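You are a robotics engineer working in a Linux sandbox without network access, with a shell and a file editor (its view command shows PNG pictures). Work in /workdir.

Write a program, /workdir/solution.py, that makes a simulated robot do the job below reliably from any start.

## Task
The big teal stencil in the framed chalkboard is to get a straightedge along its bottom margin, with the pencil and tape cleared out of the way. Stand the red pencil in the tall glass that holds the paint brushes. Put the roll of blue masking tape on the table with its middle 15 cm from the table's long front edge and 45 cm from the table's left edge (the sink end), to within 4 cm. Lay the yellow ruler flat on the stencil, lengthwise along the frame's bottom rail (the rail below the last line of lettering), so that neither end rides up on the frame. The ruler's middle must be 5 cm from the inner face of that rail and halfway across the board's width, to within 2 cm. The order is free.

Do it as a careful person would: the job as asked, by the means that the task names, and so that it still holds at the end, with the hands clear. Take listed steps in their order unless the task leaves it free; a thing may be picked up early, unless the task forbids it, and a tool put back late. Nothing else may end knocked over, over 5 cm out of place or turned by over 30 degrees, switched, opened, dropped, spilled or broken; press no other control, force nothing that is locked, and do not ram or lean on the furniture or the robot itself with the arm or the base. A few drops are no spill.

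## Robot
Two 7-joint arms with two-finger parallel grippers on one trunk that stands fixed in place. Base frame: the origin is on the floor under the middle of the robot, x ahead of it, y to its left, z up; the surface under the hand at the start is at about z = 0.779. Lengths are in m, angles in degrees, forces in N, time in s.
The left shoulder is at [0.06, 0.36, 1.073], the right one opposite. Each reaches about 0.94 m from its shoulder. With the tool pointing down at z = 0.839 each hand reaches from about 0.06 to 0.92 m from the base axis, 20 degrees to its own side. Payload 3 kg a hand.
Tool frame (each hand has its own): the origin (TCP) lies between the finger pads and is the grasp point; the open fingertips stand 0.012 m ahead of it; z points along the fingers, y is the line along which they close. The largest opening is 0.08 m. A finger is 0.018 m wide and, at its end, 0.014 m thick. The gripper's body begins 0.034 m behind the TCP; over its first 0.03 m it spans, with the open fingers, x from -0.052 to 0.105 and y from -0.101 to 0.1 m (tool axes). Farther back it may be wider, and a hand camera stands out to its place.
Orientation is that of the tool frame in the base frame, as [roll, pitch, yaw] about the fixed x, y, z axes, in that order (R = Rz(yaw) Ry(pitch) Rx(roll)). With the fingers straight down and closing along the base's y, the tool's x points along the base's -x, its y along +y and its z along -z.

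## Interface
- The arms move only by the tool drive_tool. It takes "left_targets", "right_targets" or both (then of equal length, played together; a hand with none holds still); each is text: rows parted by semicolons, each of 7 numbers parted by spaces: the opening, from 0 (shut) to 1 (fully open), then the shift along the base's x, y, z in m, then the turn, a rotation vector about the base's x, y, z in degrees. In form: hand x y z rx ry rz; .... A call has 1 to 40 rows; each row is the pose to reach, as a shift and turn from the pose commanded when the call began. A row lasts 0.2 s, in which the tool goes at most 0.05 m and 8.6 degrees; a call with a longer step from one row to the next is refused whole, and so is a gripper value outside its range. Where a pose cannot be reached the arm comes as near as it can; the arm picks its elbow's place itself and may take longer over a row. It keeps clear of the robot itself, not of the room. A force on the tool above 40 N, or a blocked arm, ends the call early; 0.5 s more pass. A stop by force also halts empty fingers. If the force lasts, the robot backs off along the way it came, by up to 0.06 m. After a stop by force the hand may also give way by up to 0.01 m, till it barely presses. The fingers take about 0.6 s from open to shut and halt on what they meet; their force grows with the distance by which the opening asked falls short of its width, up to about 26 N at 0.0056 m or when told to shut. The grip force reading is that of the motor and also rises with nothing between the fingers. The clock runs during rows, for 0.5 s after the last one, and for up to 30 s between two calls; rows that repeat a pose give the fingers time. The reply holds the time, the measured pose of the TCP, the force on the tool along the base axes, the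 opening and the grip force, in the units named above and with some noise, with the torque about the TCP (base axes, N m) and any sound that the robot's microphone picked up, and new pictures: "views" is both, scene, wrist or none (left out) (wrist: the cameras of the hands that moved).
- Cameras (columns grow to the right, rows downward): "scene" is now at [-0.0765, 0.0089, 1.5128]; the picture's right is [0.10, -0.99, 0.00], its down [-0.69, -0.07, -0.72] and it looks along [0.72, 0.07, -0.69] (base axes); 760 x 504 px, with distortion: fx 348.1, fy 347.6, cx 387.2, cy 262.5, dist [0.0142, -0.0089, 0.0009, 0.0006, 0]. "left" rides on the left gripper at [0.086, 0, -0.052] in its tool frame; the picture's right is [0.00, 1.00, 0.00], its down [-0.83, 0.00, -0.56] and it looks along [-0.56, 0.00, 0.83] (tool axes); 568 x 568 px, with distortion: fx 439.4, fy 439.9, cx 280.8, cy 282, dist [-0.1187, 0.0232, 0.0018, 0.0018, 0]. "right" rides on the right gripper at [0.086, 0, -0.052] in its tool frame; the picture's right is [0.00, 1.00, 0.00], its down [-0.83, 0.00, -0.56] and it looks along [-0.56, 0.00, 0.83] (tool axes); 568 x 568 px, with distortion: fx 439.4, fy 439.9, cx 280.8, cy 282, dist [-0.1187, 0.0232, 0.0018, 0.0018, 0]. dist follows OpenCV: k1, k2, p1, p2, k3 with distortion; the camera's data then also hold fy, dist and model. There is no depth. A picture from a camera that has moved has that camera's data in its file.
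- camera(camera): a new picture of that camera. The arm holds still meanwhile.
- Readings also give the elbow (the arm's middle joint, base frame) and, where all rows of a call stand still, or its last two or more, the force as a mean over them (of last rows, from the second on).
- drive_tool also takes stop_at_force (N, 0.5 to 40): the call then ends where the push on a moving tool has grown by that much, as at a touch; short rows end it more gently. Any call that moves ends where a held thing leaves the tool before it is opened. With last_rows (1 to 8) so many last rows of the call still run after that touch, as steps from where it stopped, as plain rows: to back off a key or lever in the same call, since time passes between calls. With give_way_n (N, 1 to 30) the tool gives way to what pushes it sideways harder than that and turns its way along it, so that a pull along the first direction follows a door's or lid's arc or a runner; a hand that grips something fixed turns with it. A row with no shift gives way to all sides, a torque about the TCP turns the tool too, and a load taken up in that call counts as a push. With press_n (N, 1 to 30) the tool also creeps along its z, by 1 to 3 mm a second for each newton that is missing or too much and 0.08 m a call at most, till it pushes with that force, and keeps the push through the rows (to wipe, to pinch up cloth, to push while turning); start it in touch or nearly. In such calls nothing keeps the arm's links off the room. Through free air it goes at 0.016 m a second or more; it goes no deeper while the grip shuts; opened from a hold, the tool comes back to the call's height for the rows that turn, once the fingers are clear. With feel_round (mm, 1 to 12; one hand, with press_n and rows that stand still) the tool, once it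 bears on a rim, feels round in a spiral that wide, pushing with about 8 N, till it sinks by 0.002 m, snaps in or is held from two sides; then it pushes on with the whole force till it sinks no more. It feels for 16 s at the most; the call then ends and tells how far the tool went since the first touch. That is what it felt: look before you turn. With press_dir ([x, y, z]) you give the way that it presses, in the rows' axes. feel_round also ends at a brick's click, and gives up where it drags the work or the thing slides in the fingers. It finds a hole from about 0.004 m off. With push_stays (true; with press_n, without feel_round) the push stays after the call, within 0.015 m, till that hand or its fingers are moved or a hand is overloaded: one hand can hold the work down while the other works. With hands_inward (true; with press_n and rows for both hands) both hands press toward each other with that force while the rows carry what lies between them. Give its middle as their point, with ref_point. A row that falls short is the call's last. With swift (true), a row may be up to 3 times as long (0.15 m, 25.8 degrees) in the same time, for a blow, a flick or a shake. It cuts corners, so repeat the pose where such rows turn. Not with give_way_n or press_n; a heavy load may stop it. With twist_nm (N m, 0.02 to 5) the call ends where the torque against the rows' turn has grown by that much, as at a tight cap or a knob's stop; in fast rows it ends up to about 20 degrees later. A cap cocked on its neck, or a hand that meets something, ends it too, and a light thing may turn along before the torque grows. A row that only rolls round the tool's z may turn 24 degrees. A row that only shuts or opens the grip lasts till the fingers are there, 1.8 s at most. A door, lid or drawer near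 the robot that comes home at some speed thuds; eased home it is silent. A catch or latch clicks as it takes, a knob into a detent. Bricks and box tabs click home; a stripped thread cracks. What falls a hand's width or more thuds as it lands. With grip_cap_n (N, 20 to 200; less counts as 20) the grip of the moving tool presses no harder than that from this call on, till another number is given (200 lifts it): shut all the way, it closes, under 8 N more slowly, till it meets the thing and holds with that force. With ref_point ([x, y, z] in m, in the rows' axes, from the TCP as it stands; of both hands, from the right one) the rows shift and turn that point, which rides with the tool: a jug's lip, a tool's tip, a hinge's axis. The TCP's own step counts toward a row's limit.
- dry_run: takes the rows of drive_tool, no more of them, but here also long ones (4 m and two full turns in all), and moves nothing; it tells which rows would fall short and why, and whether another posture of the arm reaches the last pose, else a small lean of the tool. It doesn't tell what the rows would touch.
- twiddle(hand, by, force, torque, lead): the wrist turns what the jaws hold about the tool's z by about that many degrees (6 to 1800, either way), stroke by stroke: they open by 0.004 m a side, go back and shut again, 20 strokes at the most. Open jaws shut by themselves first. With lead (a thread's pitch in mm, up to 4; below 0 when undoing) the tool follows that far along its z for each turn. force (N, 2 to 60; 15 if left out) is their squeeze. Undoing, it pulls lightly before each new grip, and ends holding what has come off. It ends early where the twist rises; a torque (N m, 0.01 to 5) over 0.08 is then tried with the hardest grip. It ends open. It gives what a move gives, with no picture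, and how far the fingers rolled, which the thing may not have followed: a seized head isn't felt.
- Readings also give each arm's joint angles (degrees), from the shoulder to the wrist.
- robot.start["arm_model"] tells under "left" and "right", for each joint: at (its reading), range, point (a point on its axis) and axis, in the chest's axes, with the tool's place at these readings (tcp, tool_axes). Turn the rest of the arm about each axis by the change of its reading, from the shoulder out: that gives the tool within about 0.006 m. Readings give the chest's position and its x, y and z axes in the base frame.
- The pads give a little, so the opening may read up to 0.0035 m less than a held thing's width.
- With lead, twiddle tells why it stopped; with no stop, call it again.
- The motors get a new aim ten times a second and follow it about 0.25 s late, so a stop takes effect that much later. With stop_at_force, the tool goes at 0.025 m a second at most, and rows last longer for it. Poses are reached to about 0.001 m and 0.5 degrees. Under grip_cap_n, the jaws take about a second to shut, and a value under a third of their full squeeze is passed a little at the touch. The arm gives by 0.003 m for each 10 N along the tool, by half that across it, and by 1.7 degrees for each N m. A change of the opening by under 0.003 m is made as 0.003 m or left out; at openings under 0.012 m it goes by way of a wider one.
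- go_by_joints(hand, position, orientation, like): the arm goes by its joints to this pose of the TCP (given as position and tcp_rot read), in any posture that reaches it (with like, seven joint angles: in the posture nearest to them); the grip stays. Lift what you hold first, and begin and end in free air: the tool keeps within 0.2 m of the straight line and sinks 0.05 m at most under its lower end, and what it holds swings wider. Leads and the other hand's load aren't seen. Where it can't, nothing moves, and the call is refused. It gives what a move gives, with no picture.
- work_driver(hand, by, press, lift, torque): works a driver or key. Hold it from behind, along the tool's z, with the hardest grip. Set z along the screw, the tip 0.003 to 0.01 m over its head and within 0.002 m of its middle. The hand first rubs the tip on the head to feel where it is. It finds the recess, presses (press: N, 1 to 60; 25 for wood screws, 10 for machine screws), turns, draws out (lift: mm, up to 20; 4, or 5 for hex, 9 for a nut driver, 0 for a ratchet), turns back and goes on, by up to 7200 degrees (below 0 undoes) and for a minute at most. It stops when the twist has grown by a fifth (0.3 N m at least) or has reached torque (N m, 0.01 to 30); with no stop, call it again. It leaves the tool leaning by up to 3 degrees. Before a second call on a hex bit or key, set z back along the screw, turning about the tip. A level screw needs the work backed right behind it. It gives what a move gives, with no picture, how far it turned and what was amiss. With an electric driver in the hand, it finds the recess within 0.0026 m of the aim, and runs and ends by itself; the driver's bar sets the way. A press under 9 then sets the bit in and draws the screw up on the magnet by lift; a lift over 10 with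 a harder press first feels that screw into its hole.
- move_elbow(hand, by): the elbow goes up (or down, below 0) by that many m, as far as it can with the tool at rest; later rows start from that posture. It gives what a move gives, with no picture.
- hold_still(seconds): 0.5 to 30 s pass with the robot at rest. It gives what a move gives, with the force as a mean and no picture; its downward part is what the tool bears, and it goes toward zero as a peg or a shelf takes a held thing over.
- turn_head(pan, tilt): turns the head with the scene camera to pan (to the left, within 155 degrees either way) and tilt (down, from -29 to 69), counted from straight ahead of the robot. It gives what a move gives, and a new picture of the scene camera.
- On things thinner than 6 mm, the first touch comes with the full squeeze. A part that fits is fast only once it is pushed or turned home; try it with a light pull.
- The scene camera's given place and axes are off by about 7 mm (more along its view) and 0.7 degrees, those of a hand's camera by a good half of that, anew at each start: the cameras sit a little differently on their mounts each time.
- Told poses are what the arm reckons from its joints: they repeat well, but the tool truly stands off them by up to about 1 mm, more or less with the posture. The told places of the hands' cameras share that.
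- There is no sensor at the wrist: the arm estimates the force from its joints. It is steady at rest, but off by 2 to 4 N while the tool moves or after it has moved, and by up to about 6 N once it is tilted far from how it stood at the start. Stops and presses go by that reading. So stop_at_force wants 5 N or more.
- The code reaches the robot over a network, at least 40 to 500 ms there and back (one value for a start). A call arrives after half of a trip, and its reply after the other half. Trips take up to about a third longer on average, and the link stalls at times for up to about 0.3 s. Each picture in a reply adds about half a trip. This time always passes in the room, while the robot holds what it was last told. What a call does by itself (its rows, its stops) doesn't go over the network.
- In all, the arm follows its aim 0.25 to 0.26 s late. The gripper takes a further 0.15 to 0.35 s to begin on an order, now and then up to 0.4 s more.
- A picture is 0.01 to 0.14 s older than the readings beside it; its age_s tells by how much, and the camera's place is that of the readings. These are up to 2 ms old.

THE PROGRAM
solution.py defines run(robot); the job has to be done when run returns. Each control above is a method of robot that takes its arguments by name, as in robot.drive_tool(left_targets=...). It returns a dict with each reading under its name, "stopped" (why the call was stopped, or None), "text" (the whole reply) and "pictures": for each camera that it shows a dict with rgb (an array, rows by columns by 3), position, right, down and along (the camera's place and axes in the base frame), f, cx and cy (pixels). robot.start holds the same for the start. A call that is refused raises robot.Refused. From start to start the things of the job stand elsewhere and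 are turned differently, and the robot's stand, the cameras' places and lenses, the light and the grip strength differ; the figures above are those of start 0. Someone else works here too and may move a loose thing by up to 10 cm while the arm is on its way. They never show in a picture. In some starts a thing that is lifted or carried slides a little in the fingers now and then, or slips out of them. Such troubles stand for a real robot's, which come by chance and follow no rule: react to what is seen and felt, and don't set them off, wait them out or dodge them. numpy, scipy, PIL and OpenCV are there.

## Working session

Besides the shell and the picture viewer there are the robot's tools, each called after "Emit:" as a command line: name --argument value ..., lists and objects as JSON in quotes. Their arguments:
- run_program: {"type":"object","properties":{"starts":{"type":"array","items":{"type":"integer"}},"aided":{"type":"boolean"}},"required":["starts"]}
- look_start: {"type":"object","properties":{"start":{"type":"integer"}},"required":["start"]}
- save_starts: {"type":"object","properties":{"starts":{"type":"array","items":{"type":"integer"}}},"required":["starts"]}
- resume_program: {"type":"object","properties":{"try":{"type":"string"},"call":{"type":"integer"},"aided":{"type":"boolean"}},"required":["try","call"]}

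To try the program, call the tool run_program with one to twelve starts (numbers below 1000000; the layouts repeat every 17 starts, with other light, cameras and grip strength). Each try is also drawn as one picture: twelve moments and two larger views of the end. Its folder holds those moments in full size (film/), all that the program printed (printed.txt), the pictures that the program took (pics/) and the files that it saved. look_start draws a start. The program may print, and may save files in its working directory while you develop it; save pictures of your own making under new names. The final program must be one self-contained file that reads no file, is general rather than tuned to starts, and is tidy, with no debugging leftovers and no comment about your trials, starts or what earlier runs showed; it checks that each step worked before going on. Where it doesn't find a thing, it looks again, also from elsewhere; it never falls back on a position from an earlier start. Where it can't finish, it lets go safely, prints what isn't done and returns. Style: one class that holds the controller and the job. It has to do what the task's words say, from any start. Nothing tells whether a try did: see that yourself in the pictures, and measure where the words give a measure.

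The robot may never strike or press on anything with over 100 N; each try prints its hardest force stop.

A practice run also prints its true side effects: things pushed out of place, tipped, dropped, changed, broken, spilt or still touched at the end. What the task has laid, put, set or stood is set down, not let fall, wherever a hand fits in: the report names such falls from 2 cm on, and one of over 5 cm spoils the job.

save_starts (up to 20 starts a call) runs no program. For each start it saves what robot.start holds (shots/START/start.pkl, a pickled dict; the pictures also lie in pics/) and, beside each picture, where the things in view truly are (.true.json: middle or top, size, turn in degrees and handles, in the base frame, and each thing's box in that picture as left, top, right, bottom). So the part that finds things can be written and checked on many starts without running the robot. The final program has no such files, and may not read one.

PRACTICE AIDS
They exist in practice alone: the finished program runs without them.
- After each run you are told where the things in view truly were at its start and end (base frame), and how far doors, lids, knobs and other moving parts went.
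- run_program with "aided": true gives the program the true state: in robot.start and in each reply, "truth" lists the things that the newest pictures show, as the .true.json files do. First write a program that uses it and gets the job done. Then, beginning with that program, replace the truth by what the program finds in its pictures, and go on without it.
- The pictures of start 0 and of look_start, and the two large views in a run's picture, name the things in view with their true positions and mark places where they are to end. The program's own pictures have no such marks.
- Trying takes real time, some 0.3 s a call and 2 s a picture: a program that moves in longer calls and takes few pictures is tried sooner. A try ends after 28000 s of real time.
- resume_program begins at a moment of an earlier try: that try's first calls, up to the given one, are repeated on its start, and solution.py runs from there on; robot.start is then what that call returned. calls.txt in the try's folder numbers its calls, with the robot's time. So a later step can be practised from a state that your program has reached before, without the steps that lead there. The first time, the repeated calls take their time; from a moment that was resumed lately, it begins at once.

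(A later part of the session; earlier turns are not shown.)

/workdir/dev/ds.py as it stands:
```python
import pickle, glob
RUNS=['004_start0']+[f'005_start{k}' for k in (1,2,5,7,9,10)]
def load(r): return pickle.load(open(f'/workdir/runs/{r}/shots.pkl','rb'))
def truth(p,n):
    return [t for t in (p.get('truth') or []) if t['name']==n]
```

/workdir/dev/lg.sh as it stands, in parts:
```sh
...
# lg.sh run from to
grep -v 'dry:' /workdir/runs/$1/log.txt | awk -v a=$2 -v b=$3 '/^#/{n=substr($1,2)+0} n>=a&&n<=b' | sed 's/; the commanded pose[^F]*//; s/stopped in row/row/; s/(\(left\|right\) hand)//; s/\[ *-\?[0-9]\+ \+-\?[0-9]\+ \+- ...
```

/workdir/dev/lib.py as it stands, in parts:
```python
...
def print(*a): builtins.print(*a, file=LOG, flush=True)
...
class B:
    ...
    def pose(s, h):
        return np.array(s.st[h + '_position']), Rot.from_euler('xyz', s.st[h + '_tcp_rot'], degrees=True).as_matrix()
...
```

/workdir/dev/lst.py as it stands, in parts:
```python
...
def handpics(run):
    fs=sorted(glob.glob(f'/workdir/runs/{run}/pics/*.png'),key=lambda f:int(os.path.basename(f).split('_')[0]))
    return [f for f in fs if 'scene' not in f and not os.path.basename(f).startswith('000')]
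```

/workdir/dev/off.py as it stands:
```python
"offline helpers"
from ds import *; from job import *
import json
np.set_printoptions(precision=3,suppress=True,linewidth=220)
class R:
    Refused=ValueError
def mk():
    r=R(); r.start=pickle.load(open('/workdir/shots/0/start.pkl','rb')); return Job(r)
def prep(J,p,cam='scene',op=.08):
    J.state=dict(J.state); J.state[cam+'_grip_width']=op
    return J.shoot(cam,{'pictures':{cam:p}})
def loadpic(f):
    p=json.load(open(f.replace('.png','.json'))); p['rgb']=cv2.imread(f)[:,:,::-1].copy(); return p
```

Emit:
run_program --starts '[0,2,4,6,8,9,10,12,13,14,15,16]' --aided true

```text
start 0: the program ran to its end; ended at 319 s after 209 calls; force stops 0; side effects: none; picture: runs/015_start0/film.png
truly, at the start (base frame, m): pencil middle [0.731, -0.12, 0.792], turned -70.0 degrees; tall glass middle [0.413, -0.467, 0.854], turned -14.0 degrees; masking tape middle [0.75, 0.07, 0.801], turned -90.0 degrees; wooden table leaf top [0.46, -0.08, 0.779], turned -90.0 degrees; ruler middle [0.435, -0.083, 0.78], turned -85.0 degrees; screen transfer middle [0.803, -0.05, 0.789], its own corners [[0.656, 0.179, 0.789], [0.656, -0.278, 0.789], [0.95, -0.278, 0.789], [0.95, 0.179, 0.789]], 99% lying open; art brush middle [0.43, -0.454, 0.905], turned 36.0 degrees; art brush middle [0.415, -0.445, 0.905], turned 84.0 degrees; art brush middle [0.434, -0.466, 0.905], turned 4.0 degrees; art brush middle [0.403, -0.45, 0.903], turned 81.0 degrees
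truly, at the end (base frame, m): pencil middle [0.402, -0.484, 0.879], turned 69.0 degrees; tall glass middle [0.413, -0.467, 0.854], turned -14.0 degrees; masking tape middle [0.461, 0.298, 0.791], turned -90.0 degrees; wooden table leaf top [0.46, -0.08, 0.779], turned -90.0 degrees; ruler middle [0.712, -0.053, 0.79], turned -90.0 degrees; screen transfer middle [0.803, -0.05, 0.789], its own corners [[0.656, 0.179, 0.789], [0.656, -0.278, 0.789], [0.95, -0.278, 0.789], [0.95, 0.179, 0.789]], 99% lying open; art brush middle [0.434, -0.466, 0.905], turned 4.0 degrees; art brush middle [0.43, -0.454, 0.905], turned 36.0 degrees; art brush middle [0.403, -0.45, 0.903], turned 80.0 degrees; art brush middle [0.415, -0.445, 0.905], turned 84.0 degrees

start 2: the program ran to its end; ended at 365 s after 227 calls; force stops 0; side effects: none; picture: runs/015_start2/film.png
truly, at the start (base frame, m): pencil middle [0.631, -0.12, 0.792], turned -70.0 degrees; tall glass middle [0.462, -0.461, 0.854], turned -70.0 degrees; masking tape middle [0.65, 0.07, 0.801], turned -90.0 degrees; wooden table leaf top [0.36, -0.08, 0.779], turned -90.0 degrees; ruler middle [0.246, -0.011, 0.78], turned -85.0 degrees; screen transfer middle [0.703, -0.05, 0.789], its own corners [[0.556, 0.178, 0.789], [0.556, -0.279, 0.789], [0.85, -0.279, 0.789], [0.85, 0.178, 0.789]], 99% lying open; art brush middle [0.471, -0.443, 0.903], turned 25.0 degrees; art brush middle [0.481, -0.451, 0.905], turned 28.0 degrees; art brush middle [0.482, -0.468, 0.905], turned -20.0 degrees; art brush middle [0.475, -0.478, 0.905], turned -51.0 degrees
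truly, at the end (base frame, m): pencil middle [0.442, -0.467, 0.879], turned 43.0 degrees; tall glass middle [0.462, -0.461, 0.854], turned -70.0 degrees; masking tape middle [0.362, 0.298, 0.791], turned -90.0 degrees; wooden table leaf top [0.36, -0.08, 0.779], turned -90.0 degrees; ruler middle [0.608, -0.05, 0.79], turned -90.0 degrees; screen transfer middle [0.703, -0.05, 0.789], its own corners [[0.556, 0.178, 0.789], [0.555, -0.279, 0.789], [0.849, -0.279, 0.789], [0.85, 0.178, 0.789]], 100% lying open; art brush middle [0.475, -0.478, 0.905], turned -51.0 degrees; art brush middle [0.482, -0.468, 0.905], turned -20.0 degrees; art brush middle [0.481, -0.451, 0.905], turned 28.0 degrees; art brush middle [0.471, -0.443, 0.903], turned 25.0 degrees; small squeegee middle [0.56, -0.575, 0.782], turned 94.0 degrees

start 4: the program ran to its end; ended at 348 s after 192 calls; force stops 0; side effects: ruler was dropped, not set down; ruler was let fall 7 cm into its place; picture: runs/015_start4/film.png
truly, at the start (base frame, m): pencil middle [0.681, -0.17, 0.792], turned -70.0 degrees; tall glass middle [0.436, -0.375, 0.854], turned -34.0 degrees; masking tape middle [0.7, 0.02, 0.801], turned -90.0 degrees; wooden table leaf top [0.41, -0.13, 0.779], turned -90.0 degrees; ruler middle [0.331, -0.079, 0.78], turned -85.0 degrees; screen transfer middle [0.753, -0.1, 0.789], its own corners [[0.606, 0.129, 0.789], [0.606, -0.328, 0.789], [0.9, -0.328, 0.789], [0.9, 0.129, 0.789]], 99% lying open; art brush middle [0.446, -0.355, 0.905], turned 64.0 degrees; art brush middle [0.457, -0.369, 0.905], turned 16.0 degrees; art brush middle [0.433, -0.355, 0.903], turned 61.0 degrees; art brush middle [0.456, -0.381, 0.905], turned -16.0 degrees
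truly, at the end (base frame, m): pencil middle [0.442, -0.367, 0.876], turned -139.0 degrees; tall glass middle [0.436, -0.375, 0.854], turned -34.0 degrees; masking tape middle [0.407, 0.247, 0.791], turned -90.0 degrees; wooden table leaf top [0.41, -0.13, 0.779], turned -90.0 degrees; ruler middle [0.659, -0.1, 0.79], turned -90.0 degrees; screen transfer middle [0.753, -0.1, 0.789], its own corners [[0.606, 0.129, 0.789], [0.606, -0.328, 0.789], [0.9, -0.328, 0.789], [0.9, 0.129, 0.789]], 99% lying open; art brush middle [0.456, -0.381, 0.905], turned -16.0 degrees; art brush middle [0.457, -0.369, 0.905], turned 15.0 degrees; art brush middle [0.444, -0.354, 0.905], turned 74.0 degrees; art brush middle [0.433, -0.355, 0.903], turned 61.0 degrees

start 6: the program ran to its end; ended at 304 s after 198 calls; force stops 0; side effects: none; picture: runs/015_start6/film.png
truly, at the start (base frame, m): pencil middle [0.681, -0.12, 0.792], turned -70.0 degrees; tall glass middle [0.44, -0.402, 0.854], turned -165.0 degrees; masking tape middle [0.7, 0.07, 0.801], turned -90.0 degrees; wooden table leaf top [0.41, -0.08, 0.779], turned -90.0 degrees; ruler middle [0.425, 0.0, 0.78], turned -85.0 degrees; screen transfer middle [0.753, -0.05, 0.789], its own corners [[0.606, 0.178, 0.789], [0.606, -0.279, 0.789], [0.9, -0.279, 0.789], [0.9, 0.178, 0.789]], 99% lying open; art brush middle [0.457, -0.413, 0.903], turned -71.0 degrees; art brush middle [0.448, -0.422, 0.905], turned -68.0 degrees; art brush middle [0.431, -0.422, 0.905], turned -116.0 degrees; art brush middle [0.422, -0.413, 0.905], turned -147.0 degrees; red paste jar middle [0.664, -0.353, 0.802], turned 5.0 degrees; yellow paste jar middle [0.738, -0.348, 0.802], turned 5.0 degrees
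truly, at the end (base frame, m): pencil middle [0.445, -0.382, 0.879], turned -114.0 degrees; tall glass middle [0.44, -0.402, 0.854], turned -165.0 degrees; masking tape middle [0.402, 0.298, 0.791], turned -90.0 degrees; wooden table leaf top [0.41, -0.08, 0.779], turned -90.0 degrees; ruler middle [0.66, -0.05, 0.79], turned -90.0 degrees; screen transfer middle [0.753, -0.05, 0.789], its own corners [[0.606, 0.178, 0.789], [0.606, -0.279, 0.789], [0.9, -0.279, 0.789], [0.9, 0.178, 0.789]], 99% lying open; art brush middle [0.431, -0.422, 0.905], turned -116.0 degrees; art brush middle [0.448, -0.422, 0.905], turned -68.0 degrees; art brush middle [0.422, -0.413, 0.905], turned -147.0 degrees; art brush middle [0.457, -0.413, 0.903], turned -71.0 degrees

start 8: the program ran to its end; ended at 313 s after 206 calls; force stops 0; side effects: ruler was dropped, not set down; ruler was let fall 6 cm into its place; picture: runs/015_start8/film.png
truly, at the start (base frame, m): pencil middle [0.631, -0.12, 0.792], turned -70.0 degrees; tall glass middle [0.379, -0.371, 0.854], turned -121.0 degrees; masking tape middle [0.65, 0.07, 0.801], turned -90.0 degrees; wooden table leaf top [0.36, -0.08, 0.779], turned -90.0 degrees; ruler middle [0.306, 0.054, 0.78], turned -85.0 degrees; screen transfer middle [0.703, -0.05, 0.789], its own corners [[0.556, 0.178, 0.789], [0.556, -0.279, 0.789], [0.85, -0.279, 0.789], [0.85, 0.178, 0.789]], 99% lying open; art brush middle [0.398, -0.367, 0.903], turned -26.0 degrees; art brush middle [0.399, -0.38, 0.905], turned -23.0 degrees; art brush middle [0.386, -0.391, 0.905], turned -71.0 degrees; art brush middle [0.374, -0.392, 0.905], turned -102.0 degrees; red paste jar middle [0.614, -0.353, 0.802], turned 5.0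 degrees
truly, at the end (base frame, m): pencil middle [0.368, -0.354, 0.879], turned -71.0 degrees; tall glass middle [0.379, -0.371, 0.854], turned -121.0 degrees; masking tape middle [0.368, 0.3, 0.791], turned -90.0 degrees; wooden table leaf top [0.36, -0.08, 0.779], turned -90.0 degrees; ruler middle [0.609, -0.052, 0.79], turned -90.0 degrees; screen transfer middle [0.703, -0.05, 0.789], its own corners [[0.556, 0.178, 0.789], [0.556, -0.279, 0.789], [0.85, -0.279, 0.789], [0.85, 0.178, 0.789]], 99% lying open; art brush middle [0.386, -0.391, 0.905], turned -71.0 degrees; art brush middle [0.374, -0.392, 0.905], turned -102.0 degrees; art brush middle [0.399, -0.38, 0.905], turned -23.0 degrees; art brush middle [0.398, -0.367, 0.903], turned -26.0 degrees; small squeegee middle [0.56, -0.575, 0.782], turned 94.0 degrees

start 9: the program ran to its end; ended at 361 s after 231 calls; force stops 0; side effects: ruler was dropped, not set down; ruler was let fall 6 cm into its place; picture: runs/015_start9/film.png
truly, at the start (base frame, m): pencil middle [0.731, -0.17, 0.792], turned -70.0 degrees; tall glass middle [0.544, -0.514, 0.854], turned 123.0 degrees; masking tape middle [0.75, 0.02, 0.801], turned -90.0 degrees; wooden table leaf top [0.46, -0.13, 0.779], turned -90.0 degrees; ruler middle [0.543, -0.141, 0.78], turned -85.0 degrees; screen transfer middle [0.803, -0.1, 0.789], its own corners [[0.656, 0.128, 0.789], [0.656, -0.329, 0.789], [0.95, -0.329, 0.789], [0.95, 0.128, 0.789]], 99% lying open; art brush middle [0.528, -0.501, 0.905], turned 141.0 degrees; art brush middle [0.522, -0.511, 0.905], turned 172.0 degrees; art brush middle [0.527, -0.528, 0.905], turned -140.0 degrees; art brush middle [0.539, -0.533, 0.903], turned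 -143.0 degrees
truly, at the end (base frame, m): pencil middle [0.558, -0.509, 0.878], turned -157.0 degrees; tall glass middle [0.544, -0.514, 0.854], turned 123.0 degrees; masking tape middle [0.461, 0.248, 0.791], turned -93.0 degrees; wooden table leaf top [0.46, -0.13, 0.779], turned -90.0 degrees; ruler middle [0.709, -0.102, 0.79], turned -90.0 degrees; screen transfer middle [0.803, -0.1, 0.789], its own corners [[0.656, 0.128, 0.789], [0.656, -0.329, 0.789], [0.95, -0.329, 0.789], [0.95, 0.128, 0.789]], 99% lying open; art brush middle [0.527, -0.529, 0.905], turned -139.0 degrees; art brush middle [0.522, -0.511, 0.905], turned 172.0 degrees; art brush middle [0.539, -0.533, 0.903], turned -143.0 degrees; art brush middle [0.528, -0.501, 0.905], turned 141.0 degrees

start 10: the program ran to its end; ended at 690 s after 435 calls; force stops 0; side effects: pencil on the floor; pencil was dropped, not set down; ruler was dropped, not set down; ruler was let fall 6 cm into its place; picture: runs/015_start10/film.png
truly, at the start (base frame, m): pencil middle [0.731, -0.17, 0.792], turned -70.0 degrees; tall glass middle [0.368, -0.315, 0.854], turned -81.0 degrees; masking tape middle [0.75, 0.02, 0.801], turned -90.0 degrees; wooden table leaf top [0.46, -0.13, 0.779], turned -90.0 degrees; ruler middle [0.525, -0.061, 0.78], turned -85.0 degrees; screen transfer middle [0.803, -0.1, 0.789], its own corners [[0.656, 0.128, 0.789], [0.656, -0.329, 0.789], [0.95, -0.329, 0.789], [0.95, 0.128, 0.789]], 99% lying open; art brush middle [0.389, -0.309, 0.905], turned 16.0 degrees; art brush middle [0.38, -0.299, 0.903], turned 13.0 degrees; art brush middle [0.386, -0.326, 0.905], turned -32.0 degrees; art brush middle [0.377, -0.334, 0.905], turned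 -63.0 degrees
truly, at the end (base frame, m): pencil middle [0.267, -0.195, 0.004], turned -63.0 degrees; tall glass middle [0.368, -0.315, 0.854], turned -81.0 degrees; masking tape middle [0.461, 0.246, 0.791], turned -94.0 degrees; wooden table leaf top [0.46, -0.13, 0.779], turned -90.0 degrees; ruler middle [0.707, -0.099, 0.791], turned -90.0 degrees; screen transfer middle [0.84, -0.122, 0.809], its own corners [[0.673, 0.062, 0.789], [0.787, -0.338, 0.828], [1.001, -0.212, 0.789], [0.959, 0.103, 0.789]], 73% lying open; art brush middle [0.381, -0.319, 0.9], turned -45.0 degrees; art brush middle [0.356, -0.323, 0.899], turned -166.0 degrees; art brush middle [0.351, -0.314, 0.901], turned 169.0 degrees; art brush middle [0.377, -0.304, 0.9], turned 34.0 degrees
truly, parts that move: dryer switch slides from 0 (shut) to 12 (open) mm: 0 at the start, 0 to 0 on the way, 0 at the end
Not done: the pencil does not stand in the glass, as the pencil was not found.

start 12: the program ran to its end; ended at 265 s after 200 calls; force stops 0; side effects: pencil was dropped, not set down; ruler was dropped, not set down; ruler was let fall 6 cm into its place; picture: runs/015_start12/film.png
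truly, at the start (base frame, m): pencil middle [0.681, -0.12, 0.792], turned -70.0 degrees; tall glass middle [0.448, -0.348, 0.854], turned 21.0 degrees; masking tape middle [0.7, 0.07, 0.801], turned -90.0 degrees; wooden table leaf top [0.41, -0.08, 0.779], turned -90.0 degrees; ruler middle [0.299, -0.146, 0.78], turned -85.0 degrees; screen transfer middle [0.753, -0.05, 0.789], its own corners [[0.606, 0.178, 0.789], [0.606, -0.279, 0.789], [0.9, -0.279, 0.789], [0.9, 0.178, 0.789]], 99% lying open; art brush middle [0.464, -0.335, 0.905], turned 39.0 degrees; art brush middle [0.455, -0.328, 0.905], turned 70.0 degrees; art brush middle [0.437, -0.329, 0.905], turned 118.0 degrees; art brush middle [0.43, -0.339, 0.903], turned 115.0 degrees; red paste jar middle [0.664, -0.353, 0.802], turned 5.0 degrees; yellow paste jar middle [0.738, -0.348, 0.802], turned 5.0 degrees; red paste lid middle [0.633, -0.431, 0.788], turned -90.0 degrees
truly, at the end (base frame, m): pencil middle [0.561, -0.301, 0.783], turned -79.0 degrees; tall glass middle [0.448, -0.348, 0.854], turned 21.0 degrees; masking tape middle [0.412, 0.299, 0.791], turned -89.0 degrees; wooden table leaf top [0.41, -0.08, 0.779], turned -90.0 degrees; ruler middle [0.66, -0.052, 0.79], turned -90.0 degrees; screen transfer middle [0.753, -0.05, 0.789], its own corners [[0.606, 0.178, 0.789], [0.606, -0.279, 0.789], [0.9, -0.279, 0.789], [0.9, 0.178, 0.789]], 99% lying open; art brush middle [0.43, -0.339, 0.903], turned 115.0 degrees; art brush middle [0.437, -0.329, 0.905], turned 118.0 degrees; art brush middle [0.464, -0.335, 0.905], turned 39.0 degrees; art brush middle [0.455, -0.328, 0.905], turned 70.0 degrees

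start 13: the program ran to its end; ended at 494 s after 383 calls; force stops 0; side effects: none; picture: runs/015_start13/film.png
truly, at the start (base frame, m): pencil middle [0.681, -0.12, 0.792], turned -70.0 degrees; tall glass middle [0.492, -0.301, 0.854], turned 166.0 degrees; masking tape middle [0.7, 0.07, 0.801], turned -90.0 degrees; wooden table leaf top [0.41, -0.08, 0.779], turned -90.0 degrees; ruler middle [0.293, 0.068, 0.78], turned -85.0 degrees; screen transfer middle [0.753, -0.05, 0.789], its own corners [[0.606, 0.178, 0.789], [0.606, -0.279, 0.789], [0.9, -0.279, 0.789], [0.9, 0.178, 0.789]], 99% lying open; art brush middle [0.471, -0.302, 0.905], turned -176.0 degrees; art brush middle [0.474, -0.314, 0.905], turned -145.0 degrees; art brush middle [0.501, -0.319, 0.903], turned -100.0 degrees; art brush middle [0.489, -0.323, 0.905], turned -97.0 degrees
truly, at the end (base frame, m): pencil middle [0.682, -0.119, 0.792], turned -71.0 degrees; tall glass middle [0.492, -0.301, 0.854], turned 166.0 degrees; masking tape middle [0.407, 0.301, 0.791], turned -92.0 degrees; wooden table leaf top [0.41, -0.08, 0.779], turned -90.0 degrees; ruler middle [0.293, 0.068, 0.78], turned -85.0 degrees; screen transfer middle [0.753, -0.05, 0.789], its own corners [[0.606, 0.178, 0.789], [0.606, -0.279, 0.789], [0.9, -0.279, 0.789], [0.9, 0.178, 0.789]], 99% lying open; art brush middle [0.489, -0.323, 0.905], turned -97.0 degrees; art brush middle [0.474, -0.314, 0.905], turned -145.0 degrees; art brush middle [0.501, -0.319, 0.903], turned -100.0 degrees; art brush middle [0.471, -0.302, 0.905], turned -176.0 degrees
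truly, parts that move: dryer switch slides from 0 (shut) to 12 (open) mm: 0 at the start, 0 to 0 on the way, 0 at the end
Not done: the pencil does not stand in the glass, as the pencil was not found.
Not done: the ruler does not lie along the rail, as the pencil lies where the ruler is to go.

start 14: the program ran to its end; ended at 590 s after 459 calls; force stops 0; side effects: pencil was dropped, not set down; ruler was dropped, not set down; ruler was let fall 6 cm into its place; picture: runs/015_start14/film.png
truly, at the start (base frame, m): pencil middle [0.681, -0.12, 0.792], turned -70.0 degrees; tall glass middle [0.429, -0.362, 0.854], turned -11.0 degrees; masking tape middle [0.7, 0.07, 0.801], turned -90.0 degrees; wooden table leaf top [0.41, -0.08, 0.779], turned -90.0 degrees; ruler middle [0.482, 0.06, 0.78], turned -85.0 degrees; screen transfer middle [0.753, -0.05, 0.789], its own corners [[0.606, 0.178, 0.789], [0.606, -0.279, 0.789], [0.9, -0.279, 0.789], [0.9, 0.178, 0.789]], 99% lying open; art brush middle [0.446, -0.348, 0.905], turned 39.0 degrees; art brush middle [0.43, -0.34, 0.905], turned 87.0 degrees; art brush middle [0.45, -0.36, 0.905], turned 7.0 degrees; art brush middle [0.418, -0.345, 0.903], turned 83.0 degrees; red paste jar middle [0.664, -0.353, 0.802], turned 5.0 degrees; yellow paste jar middle [0.738, -0.348, 0.802], turned 5.0 degrees; red paste lid middle [0.633, -0.431, 0.788], turned -90.0 degrees
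truly, at the end (base frame, m): pencil middle [0.579, -0.233, 0.784], turned -90.0 degrees; tall glass middle [0.429, -0.362, 0.854], turned -11.0 degrees; masking tape middle [0.409, 0.301, 0.791], turned -93.0 degrees; wooden table leaf top [0.41, -0.08, 0.779], turned -90.0 degrees; ruler middle [0.661, -0.051, 0.79], turned -90.0 degrees; screen transfer middle [0.753, -0.05, 0.789], its own corners [[0.606, 0.178, 0.789], [0.606, -0.279, 0.789], [0.9, -0.279, 0.789], [0.9, 0.178, 0.789]], 99% lying open; art brush middle [0.45, -0.36, 0.905], turned 7.0 degrees; art brush middle [0.446, -0.348, 0.905], turned 39.0 degrees; art brush middle [0.418, -0.345, 0.903], turned 83.0 degrees; art brush middle [0.43, -0.34, 0.905], turned 87.0 degrees
Not done: the pencil does not stand in the glass, as there is no way to take hold of the pencil.

start 15: the program ran to its end; ended at 367 s after 254 calls; force stops 0; side effects: none; picture: runs/015_start15/film.png
truly, at the start (base frame, m): pencil middle [0.631, -0.17, 0.792], turned -70.0 degrees; tall glass middle [0.327, -0.328, 0.854], turned 103.0 degrees; masking tape middle [0.65, 0.02, 0.801], turned -90.0 degrees; wooden table leaf top [0.36, -0.13, 0.779], turned -90.0 degrees; ruler middle [0.403, 0.008, 0.78], turned -85.0 degrees; screen transfer middle [0.703, -0.1, 0.789], its own corners [[0.556, 0.128, 0.789], [0.556, -0.329, 0.789], [0.85, -0.329, 0.789], [0.85, 0.128, 0.789]], 99% lying open; art brush middle [0.316, -0.31, 0.905], turned 121.0 degrees; art brush middle [0.308, -0.318, 0.905], turned 152.0 degrees; art brush middle [0.316, -0.345, 0.903], turned -163.0 degrees; art brush middle [0.306, -0.336, 0.905], turned -160.0 degrees; backing sheet middle [0.672, 0.46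, 0.779], its own corners [[0.522, 0.69, 0.779], [0.522, 0.23, 0.779], [0.822, 0.23, 0.779], [0.822, 0.69, 0.779]], 100% lying open
truly, at the end (base frame, m): pencil middle [0.348, -0.326, 0.879], turned -165.0 degrees; tall glass middle [0.327, -0.328, 0.854], turned 103.0 degrees; masking tape middle [0.361, 0.246, 0.791], turned -75.0 degrees; wooden table leaf top [0.36, -0.13, 0.779], turned -90.0 degrees; ruler middle [0.608, -0.1, 0.79], turned -90.0 degrees; screen transfer middle [0.703, -0.1, 0.789], its own corners [[0.556, 0.128, 0.789], [0.556, -0.329, 0.789], [0.85, -0.329, 0.789], [0.85, 0.128, 0.789]], 99% lying open; art brush middle [0.316, -0.345, 0.903], turned -163.0 degrees; art brush middle [0.306, -0.336, 0.905], turned -160.0 degrees; art brush middle [0.308, -0.318, 0.905], turned 152.0 degrees; art brush middle [0.316, -0.31, 0.905], turned 121.0 degrees; small squeegee middle [0.56, -0.625, 0.782], turned 94.0 degrees

start 16: the program ran to its end; ended at 309 s after 214 calls; force stops 0; side effects: ruler was dropped, not set down; ruler was let fall 7 cm into its place; picture: runs/015_start16/film.png
truly, at the start (base frame, m): pencil middle [0.681, -0.17, 0.792], turned -70.0 degrees; tall glass middle [0.434, -0.498, 0.854], turned -66.0 degrees; masking tape middle [0.7, 0.02, 0.801], turned -90.0 degrees; wooden table leaf top [0.41, -0.13, 0.779], turned -90.0 degrees; ruler middle [0.318, -0.04, 0.78], turned -85.0 degrees; screen transfer middle [0.753, -0.1, 0.789], its own corners [[0.606, 0.129, 0.789], [0.606, -0.328, 0.789], [0.9, -0.328, 0.789], [0.9, 0.129, 0.789]], 99% lying open; art brush middle [0.442, -0.48, 0.903], turned 28.0 degrees; art brush middle [0.453, -0.486, 0.905], turned 31.0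 degrees; art brush middle [0.455, -0.504, 0.905], turned -17.0 degrees; art brush middle [0.448, -0.514, 0.905], turned -48.0 degrees
truly, at the end (base frame, m): pencil middle [0.443, -0.495, 0.876], turned -173.0 degrees; tall glass middle [0.434, -0.498, 0.854], turned -66.0 degrees; masking tape middle [0.41, 0.248, 0.791], turned -90.0 degrees; wooden table leaf top [0.41, -0.13, 0.779], turned -90.0 degrees; ruler middle [0.658, -0.101, 0.79], turned -90.0 degrees; screen transfer middle [0.753, -0.1, 0.789], its own corners [[0.606, 0.129, 0.789], [0.606, -0.328, 0.789], [0.9, -0.328, 0.789], [0.9, 0.129, 0.789]], 99% lying open; art brush middle [0.448, -0.514, 0.905], turned -48.0 degrees; art brush middle [0.455, -0.504, 0.905], turned -19.0 degrees; art brush middle [0.453, -0.486, 0.905], turned 33.0 degrees; art brush middle [0.442, -0.48, 0.903], turned 28.0 degrees
```

```bash
cd /workdir; for s in 0 2 6 15 4 8 9 16; do echo "== $s"; awk '/DROP ruler/{f=1} f' runs/015_start$s/log.txt | grep -v 'dry:' | grep 'rel \|DROP\|SETBACK\|draw\|MOVED' | sed 's/; the commanded pose[^F]*//; s/stopped in row/row/; s/(\(left\|right\) hand)//; s/\[ *-\?[0-9]\+ \+-\?[0-9]\+ \+-\?[0-9]\+ \+-\?[0-9]\+ \+-\?[0-9]\+ \+-\?[0-9]\+ \+-\?[0-9]\+\]//; s/F \[[^]]*\]//; s/ rel \[[^]]*\]//' | grep -v 'SETBACK.*slipped' | cut -c1-110 | head -8; done
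```

```text
== 0
DROP ruler at -0.037 -> inward -0.055 across 0.002 z 0.781 -90.0 177 # 147
#147 214.3 r [ 0.7112 -0.0529  0.909 ]   w 0.0  -90.0 177
   MOVED ruler [0.602, -0.051, 0.781] -> [0.567, -0.05, 0.78] -90.0 180 t 248.3
>> draw_clear ruler
#181 279.0 r [ 0.5665 -0.0499  0.8695]   w 0.0329  -90.0 180
#183 280.9 r [ 0.7112 -0.0531  0.8684]   w 0.0329  -90.0 179
#184 284.5 r [ 0.711  -0.0524  0.8096]   w 0.0329  -90.0 180
#185 287.5 r [ 0.7112 -0.0529  0.8007] row 12 : TOUCH w 0.0329  -90.0 180
== 2
DROP ruler at -0.036 -> inward -0.012 across -0.001 z 0.826 -90.0 0 # 150
#150 247.3 l [ 0.6085 -0.0506  0.9096]   w 0.0  -90.0 0
   MOVED ruler [0.543, -0.052, 0.826] -> [0.557, -0.052, 0.807] -90.0 90 t 273.3
   MOVED ruler [0.556, -0.052, 0.806] -> [0.574, -0.053, 0.79] -90.0 180 t 278.7
>> draw_clear ruler
   MOVED ruler [0.574, -0.053, 0.79] -> [0.629, -0.053, 0.79] -90.0 180 t 300.7
>> draw_clear ruler
#201 325.2 l [ 0.6295 -0.0527  0.8413]   w 0.033  -90.0 180
== 6
DROP ruler at -0.037 -> inward -0.037 across -0.002 z 0.781 -90.0 0 # 144
#144 213.6 l [ 0.5673 -0.0503  0.9088]   w 0.0  -90.0 0
   MOVED ruler [0.568, -0.052, 0.781] -> [0.517, -0.052, 0.78] -90.0 0 t 242.1
>> draw_clear ruler
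#172 267.1 l [ 0.5144 -0.0504  0.8686]   w 0.0329  -90.0 1
#174 269.0 l [ 0.6592 -0.05    0.868 ]   w 0.0329  -90.0 0
#175 272.6 l [ 0.6591 -0.0502  0.809 ]   w 0.0329  -90.0 1
#176 275.6 l [ 0.6593 -0.0503  0.8   ] row 12 : TOUCH w 0.0329  -90.0 0
== 15
DROP ruler at -0.024 -> inward -0.084 across -0.002 z 0.78 -90.0 0 # 211
#211 304.4 l [ 0.6095 -0.1004  0.9093]   w 0.0004  -90.0 0
#228 329.8 l [ 0.47  -0.102  0.869]   w 0.0328  -90.0 0
#230 331.7 l [ 0.6092 -0.0998  0.8691]   w 0.0328  -90.0 0
#231 335.5 l [ 0.6095 -0.101   0.8096]   w 0.0328  -90.0 0
#232 338.4 l [ 0.6092 -0.1003  0.8007] row 11 : TOUCH w 0.0328  -90.0 0
#233 339.1 l [ 0.6093 -0.1005  0.8028]   w 0.0328  -90.0 0
== 4
DROP ruler at 0.031 -> inward 0.061 across -0.003 z 0.79 -91.0 0 # 148
#148 260.9 r [ 0.6588 -0.1002  0.9093]   w 0.0  -91.0 0
#164 297.8 r [ 0.6651 -0.1024  0.8413]   w 0.0331  -91.0 0
#166 299.3 r [ 0.6587 -0.0995  0.842 ]   w 0.0331  -90.0 0
#167 302.1 r [ 0.6591 -0.0994  0.809 ]   w 0.0331  -90.0 0
#168 304.9 r [ 0.6592 -0.0991  0.8014] row 10 : TOUCH w 0.0331  -90.0 0
#169 306.0 r [ 0.6584 -0.099   0.8034]   w 0.0331  -90.0 0
== 8
DROP ruler at 0.029 -> inward 0.050 across 0.003 z 0.79 -90.0 0 # 166
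#166 253.8 r [ 0.609  -0.0529  0.9094]   w 0.0  -90.0 0
#180 278.6 l [ 0.6039 -0.0522  0.8421]   w 0.033  -90.0 0
#182 279.5 l [ 0.608  -0.054   0.8422]   w 0.033  -90.0 0
#183 281.9 l [ 0.6085 -0.0536  0.8097]   w 0.033  -90.0 0
#184 284.2 l [ 0.6085 -0.054   0.8021] row 8 : TOUCH w 0.033  -90.0 0
#185 285.0 l [ 0.6083 -0.0539  0.8043]   w 0.033  -90.0 0
== 9
DROP ruler at 0.016 -> inward 0.051 across 0.001 z 0.79 -87.0 180 # 184
#184 287.2 r [ 0.6711 -0.1016  0.9095]   w 0.0  -87.0 180
#203 320.1 r [ 0.7053 -0.1017  0.8416]   w 0.0329  -87.0 180
#205 321.1 r [ 0.7095 -0.1022  0.8414]   w 0.0329  -90.0 179
#206 323.5 r [ 0.7095 -0.1021  0.8088]   w 0.0329  -90.0 180
#207 326.3 r [ 0.7093 -0.1021  0.8017] row 10 : TOUCH w 0.0329  -90.0 180
#208 327.1 r [ 0.7094 -0.1021  0.8035]   w 0.0329  -90.0 180
== 16
DROP ruler at 0.023 -> inward 0.022 across 0.000 z 0.79 -90.0 0 # 152
#152 211.0 r [ 0.6273 -0.1011  0.9093]   w 0.0  -90.0 0
   MOVED ruler [0.628, -0.101, 0.79] -> [0.677, -0.101, 0.79] -91.0 0 t 240.4
>> draw_clear ruler
#186 272.3 r [ 0.677  -0.101   0.8415]   w 0.0329  -90.0 0
#188 273.3 r [ 0.6586 -0.1015  0.8418]   w 0.0329  -91.0 0
#189 275.6 r [ 0.6588 -0.1011  0.8094]   w 0.0329  -91.0 0
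#190 278.6 r [ 0.6593 -0.1013  0.8018] row 12 : TOUCH w 0.0329  -91.0 0
```

View /workdir/runs/015_start10/film.png

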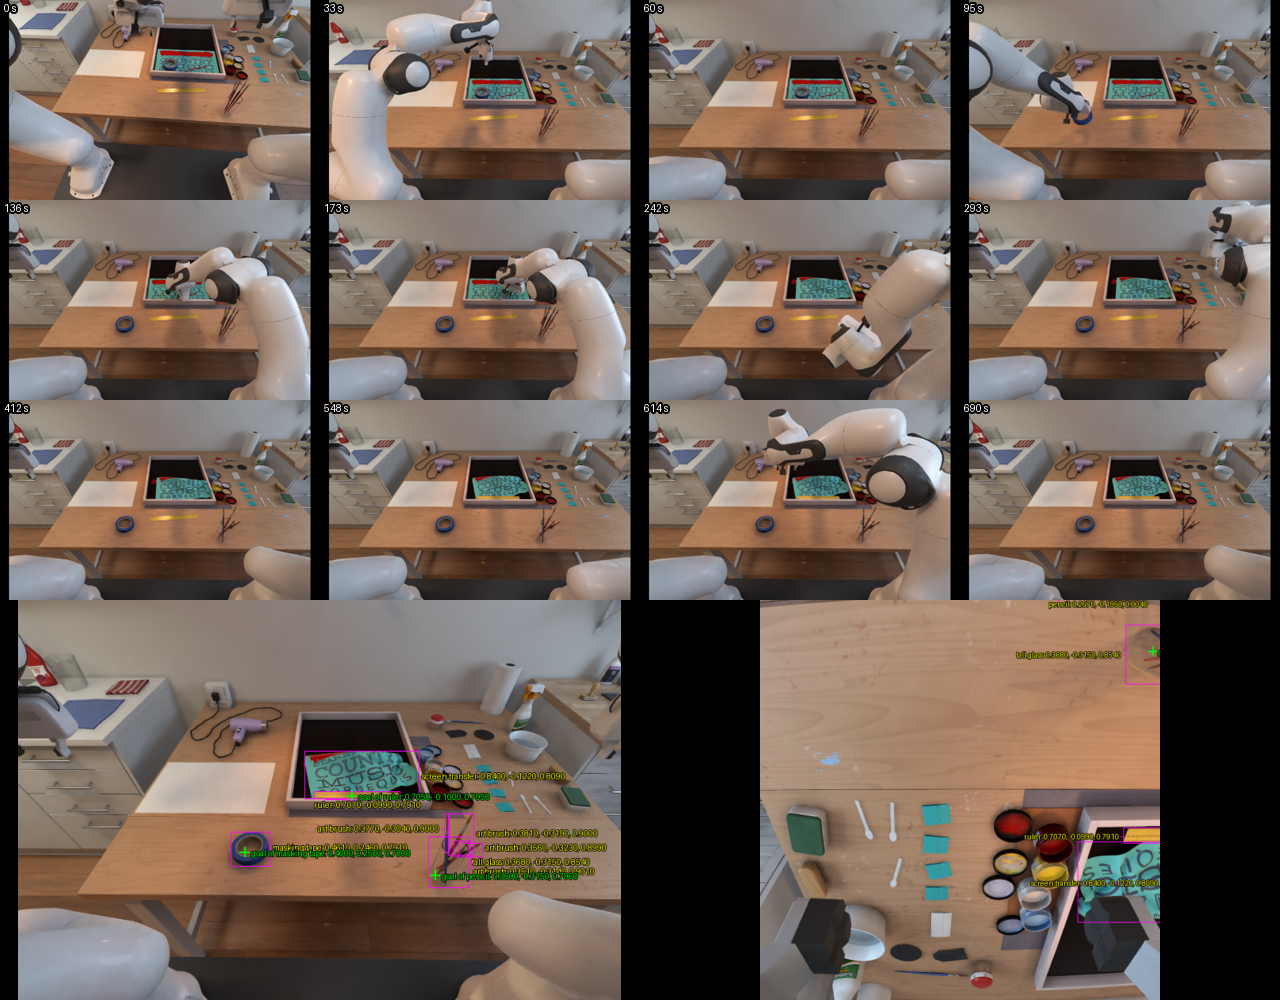

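```bash
cd /workdir; cat > dev/cl.sh <<'E'
#!/bin/bash
# cl.sh run from to : compact log without the travel at height
grep -v 'dry:' /workdir/runs/$1/log.txt | awk -v a=$2 -v b=$3 '/^#/{n=substr($1,2)+0} n>=a&&n<=b' | sed 's/; the commanded pose[^F]*//; s/stopped in row/row/; s/(\(left\|right\) hand)//; s/\[ *-\?[0-9]\+ \+-\?[0-9]\+ \+-\?[0-9]\+ \+-\?[0-9]\+ \+-\?[0-9]\+ \+-\?[0-9]\+ \+-\?[0-9]\+\]//' | grep -v 'see glass\|see_free\|picture\|>> lower\|1\.[01][0-9]* *\]  F [^r]*$' | cut -c1-150
E
chmod +x dev/cl.sh; dev/cl.sh 015_start10 72 175
```

```text
>> see tape reach 0.25 sure 3.32 [0.459 0.243 0.   ] err [-2. -3.] ang -94.0
>> do_tape True
>> see pencil reach 0.25 sure 1.43 [  0.7313  -0.1697 -70.    ] err [0.3 0.3] ang -70.0
>> see pencil reach 0.25 sure 1.39 [  0.731   -0.1694 -70.    ] err [0.  0.6] ang -70.0
>> choose_hand ('right', array([-0.069,  0.   ,  0.   ]))
#87 129.8 r [ 0.7075 -0.1048  0.8502]  F [0.5, -0.6, -0.7] w 0.0223  
>> see_close pencil reach 0 sure 2.58 [  0.7318  -0.1715 -70.    ] err [ 0.8 -1.5] ang -70.0
#89 133.1 r [ 0.7077 -0.1067  0.8074]  F [0.2, -0.4, -0.1] w 0.0223  
#90 135.8 r [ 0.7083 -0.1062  0.8016] row 9 : TOUCHF [1.1, -0.2, 0.9] w 0.0195  
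#91 137.5 r [ 0.7083 -0.1062  0.8017]  F [0.9, -0.1, 0.4] w 0.0067  
#92 138.9 r [ 0.7078 -0.1065  0.869 ]  F [0.3, 0.3, -0.8] w 0.0067  rel [-0.0676  0.0003  0.009 ] -70.0 13
#93 140.8 r [ 0.7073 -0.1066  1.0998]  F [0.5, -0.8, -1.5] w 0.0067  rel [-0.0674  0.      0.0096] -70.0 13
>> choose_side 131 free 171 off -40
DROP pencil at -0.027 -> inward 0.052 across -0.049 z 0.812 -36.0 88 # 106
#106 149.1 r [ 0.6044 -0.1472  1.1499]  F [-0.3, -0.5, -1.2] w 0.0  rel [-0.0977  0.0237  0.3379] -36.0 88
SETBACK do_pencil RuntimeError('the pencil slipped out of the fingers') t 149.1
>> see pencil reach 0.25 sure 1.21 [  0.7107  -0.1511 -38.5   ] err [5.7 0.9] ang -36.0
>> see pencil reach 0.25 sure 1.25 [  0.7078  -0.151  -37.5   ] err [2.8 1. ] ang -36.0
>> choose_hand ('right', array([0.06, 0.  , 0.  ]))
#120 167.7 r [ 0.7553 -0.1872  0.8911]  F [-0.8, 0.3, -0.2] w 0.0225  
#121 172.8 r [ 0.7553 -0.1879  0.8066]  F [0.7, -0.2, -0.5] w 0.0225  
#122 175.1 r [ 0.7556 -0.1878  0.8005] row 8 : TOUCHF [0.5, -0.4, 1.3] w 0.0225  
   MOVED screen transfer [0.803, -0.1, 0.789] -> [0.81, -0.094, 0.789] None None t 177.0
#123 177.0 r [ 0.756  -0.1879  0.8026]  F [0.5, -0.7, 3.4] w 0.0061  
   MOVED screen transfer [0.81, -0.094, 0.789] -> [0.802, -0.094, 0.812] None None t 178.4
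#124 178.4 r [ 0.7556 -0.1867  0.8687]  F [0.6, 3.5, -2.0] w 0.0059  rel [ 0.0595 -0.0008 -0.0103] -38.0 94
   MOVED screen transfer [0.802, -0.094, 0.812] -> [0.819, -0.171, 0.818] None None t 180.2
#126 180.2 r [ 0.7716 -0.2771  0.8683]  F [-0.5, -0.6, -0.2] w 0.0059  rel [ 0.0591 -0.0003 -0.0106] -60.0 95
   MOVED screen transfer [0.819, -0.171, 0.818] -> [0.817, -0.162, 0.806] None None t 184.1
#127 184.1 r [ 0.7719 -0.277   0.8147] row 15 : TOUCHF [0.9, 0.1, 0.7] w 0.0059  rel [ 0.06    0.     -0.0102] -60.0 95
#128 185.2 r [ 0.772  -0.2771  0.8119]  F [1.2, 1.0, 3.8] w 0.0059  rel [ 0.0593 -0.0005 -0.0101] -60.0 94
#129 187.9 r [ 0.7721 -0.2767  0.8051] row 10 : TOUCHF [1.1, -0.2, 0.3] w 0.0059  rel [ 0.0593 -0.     -0.0101] -60.0 95
#130 188.8 r [ 0.7722 -0.2776  0.8067]  F [0.3, 0.5, -0.6] w 0.0059  rel [ 0.0593 -0.0003 -0.0102] -61.0 95
   now pencil [0.743, -0.226, 0.817] -> [0.744, -0.225, 0.805] -62.0 93 t 190.6
#131 190.6 r [ 0.7724 -0.2776  0.8071]  F [0.3, -0.2, 0.7] w 0.0216  
   now pencil [0.744, -0.225, 0.805] -> [0.743, -0.211, 0.811] -61.0 70 t 191.9
   MOVED screen transfer [0.813, -0.16, 0.806] -> [0.812, -0.145, 0.808] None None t 191.9
#132 191.9 r [ 0.7711 -0.2772  0.8683]  F [-0.6, 0.0, 0.0] w 0.0218  
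>> do_pencil False
>> see pencil reach 0.25 sure 1.51 [  0.7474  -0.2107 -58.    ] err [4.4 0.3] ang -61.0
>> choose_hand ('right', array([-0.069,  0.   ,  0.   ]))
#142 206.0 r [ 0.7105 -0.1523  0.8507]  F [-0.1, -0.2, 0.1] w 0.0216  
>> see_close pencil reach 0 sure 2.44 [  0.7483  -0.214  -58.    ] err [ 5.3 -3. ] ang -61.0
#144 209.3 r [ 0.7123 -0.155   0.8079]  F [-0.4, 0.6, 0.7] w 0.0216  
#145 211.9 r [ 0.7123 -0.1556  0.8018] row 9 : TOUCHF [0.4, -0.3, 1.7] w 0.0216  
   MOVED pencil [0.74, -0.21, 0.813] -> [0.745, -0.207, 0.813] -58.0 70 t 213.4
#146 213.4 r [ 0.7122 -0.1556  0.8019]  F [0.3, -0.3, 0.9] w 0.0071  
#147 214.8 r [ 0.7117 -0.1551  0.8693]  F [0.0, 0.8, -0.5] w 0.0071  rel [-0.0611 -0.     -0.0106] -58.0 70
#148 216.7 r [ 0.712  -0.1556  1.0991]  F [0.8, 0.2, -1.2] w 0.0071  rel [-0.0606  0.     -0.0108] -58.0 70
>> choose_side 131 free 171 off -40
#159 226.5 r [ 0.3195 -0.2584  1.1388]  F [-0.1, -0.3, -0.2] w 0.0069  rel [-0.0589  0.0006 -0.011 ] 131.0 69
#161 230.2 r [ 0.3492 -0.3058  1.0995]  F [-2.2, -2.4, 0.6] w 0.0069  rel [-0.0594  0.0003 -0.0109] 131.0 85
   MOVED tall glass [0.368, -0.315, 0.854] -> [0.372, -0.319, 0.856] -81.0 4 t 238.1
#162 238.1 r [ 0.3491 -0.305   0.9595]  F [-2.1, -0.5, 0.1] w 0.0069  rel [-0.0595 -0.     -0.0106] 132.0 84
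#163 242.4 r [ 0.3491 -0.3046  0.943 ] row 17 : TOUCHF [-1.6, -1.4, 0.2] w 0.0069  rel [-0.0591  0.0006 -0.0113] 130.0 85
   now pencil [0.341, -0.296, 0.884] -> [0.33, -0.287, 0.865] -48.0 91 t 244.1
   MOVED tall glass [0.373, -0.321, 0.857] -> [0.368, -0.315, 0.854] -81.0 0 t 244.1
#164 244.1 r [ 0.349  -0.3046  0.943 ]  F [-1.9, -0.8, -0.5] w 0.016  
   now pencil [0.33, -0.287, 0.865] -> [0.267, -0.195, 0.004] -63.0 162 t 246.4
>> do_pencil False
>> see_eraser False
>> see pencil reach 0.25 sure 0.27 [  0.3812  -0.3173 -37.    ] err [ 114.2 -122.3] ang -63.0
```

```bash
cd /workdir; cat > dev/t_slide.py <<'E'
import re,glob,sys,numpy as np
for f in sorted(glob.glob('/workdir/runs/009_*/log.txt')+glob.glob('/workdir/runs/01[05]_*/log.txt')):
    run=f.split('/')[3]
    if int(run.split('start')[1])%2==0: continue
    seq=[];out=[]
    for l in list(open(f))+['>> do_']:
        m=re.match(r'#\d+ (\S+) [lr] .* w ([\d.]+) .*rel \[([^\]]*)\] (\S+) (\S+)',l)
        if m and float(m[2])>.004: seq.append((float(m[1]),float(m[2]),np.array(m[3].split(),float),float(m[5])))
        elif l.startswith(('>> do_','SETBACK','DROP')):
            if seq:
                w=seq[0][1]; n='pen' if w<.01 else 'tape' if w<.025 else 'rul'
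                d=np.array([s[2]-seq[0][2] for s in seq]); k=np.linalg.norm(d,axis=1).argmax()
                t=[min(s[3],180-s[3]) for s in seq]
                out.append(f"{n} {np.round(d[k]*1000).astype(int)}"+(f" t{max(t):.0f}" if n!='pen' else f' t{t[-1]:.0f}')+('!' if 'SETB' in l else 'D' if 'DROP' in l else ''))
            elif 'not in the f' in l or 'slipped' in l: out.append('(lost '+l.split()[1][3:6]+')')
            seq=[]
    print(run,' | '.join(out[:9]))
E
python dev/t_slide.py; grep 'see pencil' runs/015_start13/log.txt | head -4; grep -A9 'DROP pencil' runs/015_start12/log.txt | grep -v '^#\|dry' | cut -c1-130; grep -A45 'DROP pencil' runs/015_start14/log.txt | grep -v '^#\|dry' | cut -c1-130 | head -14; grep -h 'DROP pencil' runs/015_*/log.txt
```

```text
009_start1 tape [ 0 -1  0] t0 | pen [-1  1 -1] t15 | pen [0 0 1] t14 | (lost rul) | tape [0 0 0] t0! | rul [ 0 -1  1] t4
009_start5 tape [ 0  0 -1] t1 | pen [ 0  0 -1] t90 | rul [ 0 -1  0] t1
009_start7 tape [ 0  0 -1] t1 | pen [-1  0  1] t89 | (lost rul) | rul [-1  0  0] t0
010_start1 tape [ 1 -1  0] t1 | pen [0 0 5] t87 | rul [1 0 1] t0
010_start11 tape [0 0 0] t0! | tape [ 0 -1  0] t0 | pen [0 0 0] t26! | pen [1 0 1] t90 | rul [0 2 0] t0
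010_start13 (lost tap) | tape [ 0 -1 -1] t0 | pen [0 1 1] t88 | rul [0 0 0] t0! | rul [0 0 0] t0! | rul [  7 -18  69] t0!
010_start15 (lost tap) | tape [0 0 0] t0! | pen [1 1 0] t88 | rul [-1  1  1] t9 | rul [0 0 1] t9 | (lost rul) | rul [ 0 -1  1] t9 | (lost rul) | rul [1 0 1] t9
010_start3 tape [-1  0  0] t1 | pen [1 0 0] t90 | rul [0 0 0] t0! | rul [1 0 0] t1
010_start9 tape [0 0 0] t0! | (lost tap) | tape [-1  0  0] t0 | pen [ 0 -1  1] t89 | rul [0 1 0] t1!
015_start13 tape [-1 -1  0] t1 | pen [0 0 0] t13D | (lost pen)
015_start15 pen [0 0 0] t0! | (lost tap) | tape [1 0 1] t0 | pen [0 0 0] t13D | (lost pen) | (lost pen) | pen [1 0 1] t90 | tape [0 0 0] t0! | rul [0 0 0] t0D
015_start9 tape [0 0 1] t1 | pen [0 0 0] t13! | (lost pen) | pen [0 0 0] t5D | (lost pen) | pen [1 1 7] t85 | rul [0 0 0] t0D | (lost rul) | rul [-1  1  0] t1
>> see pencil reach 0.25 sure 1.41 [  0.6811  -0.1177 -70.    ] err [0.1 2.3] ang -70.0
>> see pencil reach 0.25 sure 1.37 [  0.6815  -0.1192 -70.5   ] err [0.5 0.8] ang -70.0
>> see pencil reach 0.25 sure 1.03 [  0.6822  -0.1183 -71.    ] err [0.2 0.7] ang -71.0
>> see pencil reach 0.25 sure 0.89 [  0.6817  -0.1171 -71.    ] err [-0.3  1.9] ang -71.0
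DROP pencil at 0.012 -> inward -0.045 across -0.250 z 0.783 -79.0 8 # 97
SETBACK do_pencil RuntimeError('the pencil slipped out of the fingers') t 125.4
>> see glass reach 0.25 sure 2.53 [ 0.448 -0.347  0.   ] err [-0.  1.] ang 21.0
>> see_eraser True
>> do_pencil True
DROP pencil at -0.008 -> inward -0.028 across -0.183 z 0.784 -90.0 18 # 97
SETBACK do_pencil RuntimeError('the pencil slipped out of the fingers') t 130.1
>> see glass reach 0.25 sure 3.15 [ 0.429 -0.36   0.   ] err [0. 2.] ang -11.0
>> see_free_side 240
>> see pencil reach 0.25 sure -0.13 [  0.801    0.0284 -92.    ] err [222.  261.4] ang -90.0
>> see pencil reach 0.25 sure 1.34 [  0.5799  -0.2302 -90.    ] err [0.9 2.8] ang -90.0
>> see pencil reach 0.25 sure 1.39 [  0.5797  -0.2317 -90.    ] err [0.7 1.3] ang -90.0
>> choose_hand None
>> choose_hand None
SETBACK do_pencil RuntimeError('there is no way to take hold of the pencil') t 152.7
>> see glass reach 0.25 sure 3.19 [ 0.429 -0.361  0.   ] err [0. 1.] ang -11.0
>> see_free_side 243
>> see pencil reach 0.25 sure 1.39 [  0.5798  -0.2323 -89.5   ] err [0.8 0.7] ang -90.0
>> choose_hand None
DROP pencil at 0.000 -> inward -0.132 across -0.224 z 0.783 -47.0 108 # 96
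DROP pencil at -0.027 -> inward 0.052 across -0.049 z 0.812 -36.0 88 # 106
DROP pencil at 0.012 -> inward -0.045 across -0.250 z 0.783 -79.0 8 # 97
DROP pencil at -0.009 -> inward 0.076 across -0.069 z 0.792 -71.0 20 # 100
DROP pencil at -0.008 -> inward -0.028 across -0.183 z 0.784 -90.0 18 # 97
DROP pencil at -0.020 -> inward 0.078 across -0.069 z 0.792 -70.0 4 # 126
DROP pencil at 0.013 -> inward 0.077 across -0.069 z 0.792 -70.0 19 # 94
DROP pencil at 0.021 -> inward 0.077 across -0.069 z 0.792 -70.0 5 # 95
DROP pencil at -0.000 -> inward 0.076 across -0.070 z 0.792 -70.0 9 # 95
DROP pencil at -0.025 -> inward 0.075 across -0.070 z 0.792 -70.0 4 # 94
DROP pencil at -0.003 -> inward 0.076 across -0.066 z 0.792 -70.0 7 # 95
DROP pencil at 0.020 -> inward 0.068 across -0.043 z 0.792 -68.0 13 # 133
```

```bash
cd /workdir/dev; cat > t_v.py <<'E'
from off import *; from lst import *
import re
def pics(run,pat):
    P=handpics(run); out=[]
    for l in open(f'/workdir/runs/{run}/log.txt'):
        m=re.match(r'#\d+ picture (\d+) (\w+)',l)
        if m: n=int(m[1])
        if re.search(pat,l) and n<=len(P): out.append(P[n-1])
    return out
if __name__=='__main__':
    a=pics('015_start13','see pencil reach'); b=pics('015_start12','see_eraser True'); c=pics('015_start9','see glass reach 0.15')
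    C=lambda f:cv2.resize(cv2.imread(f)[80:360,144:424],(568,568),interpolation=cv2.INTER_CUBIC)
    cv2.imwrite('a.png',np.hstack([C(a[3]),C(b[0]),cv2.imread(c[-1])]))
E
python t_v.py
```

```text
(no output)
```

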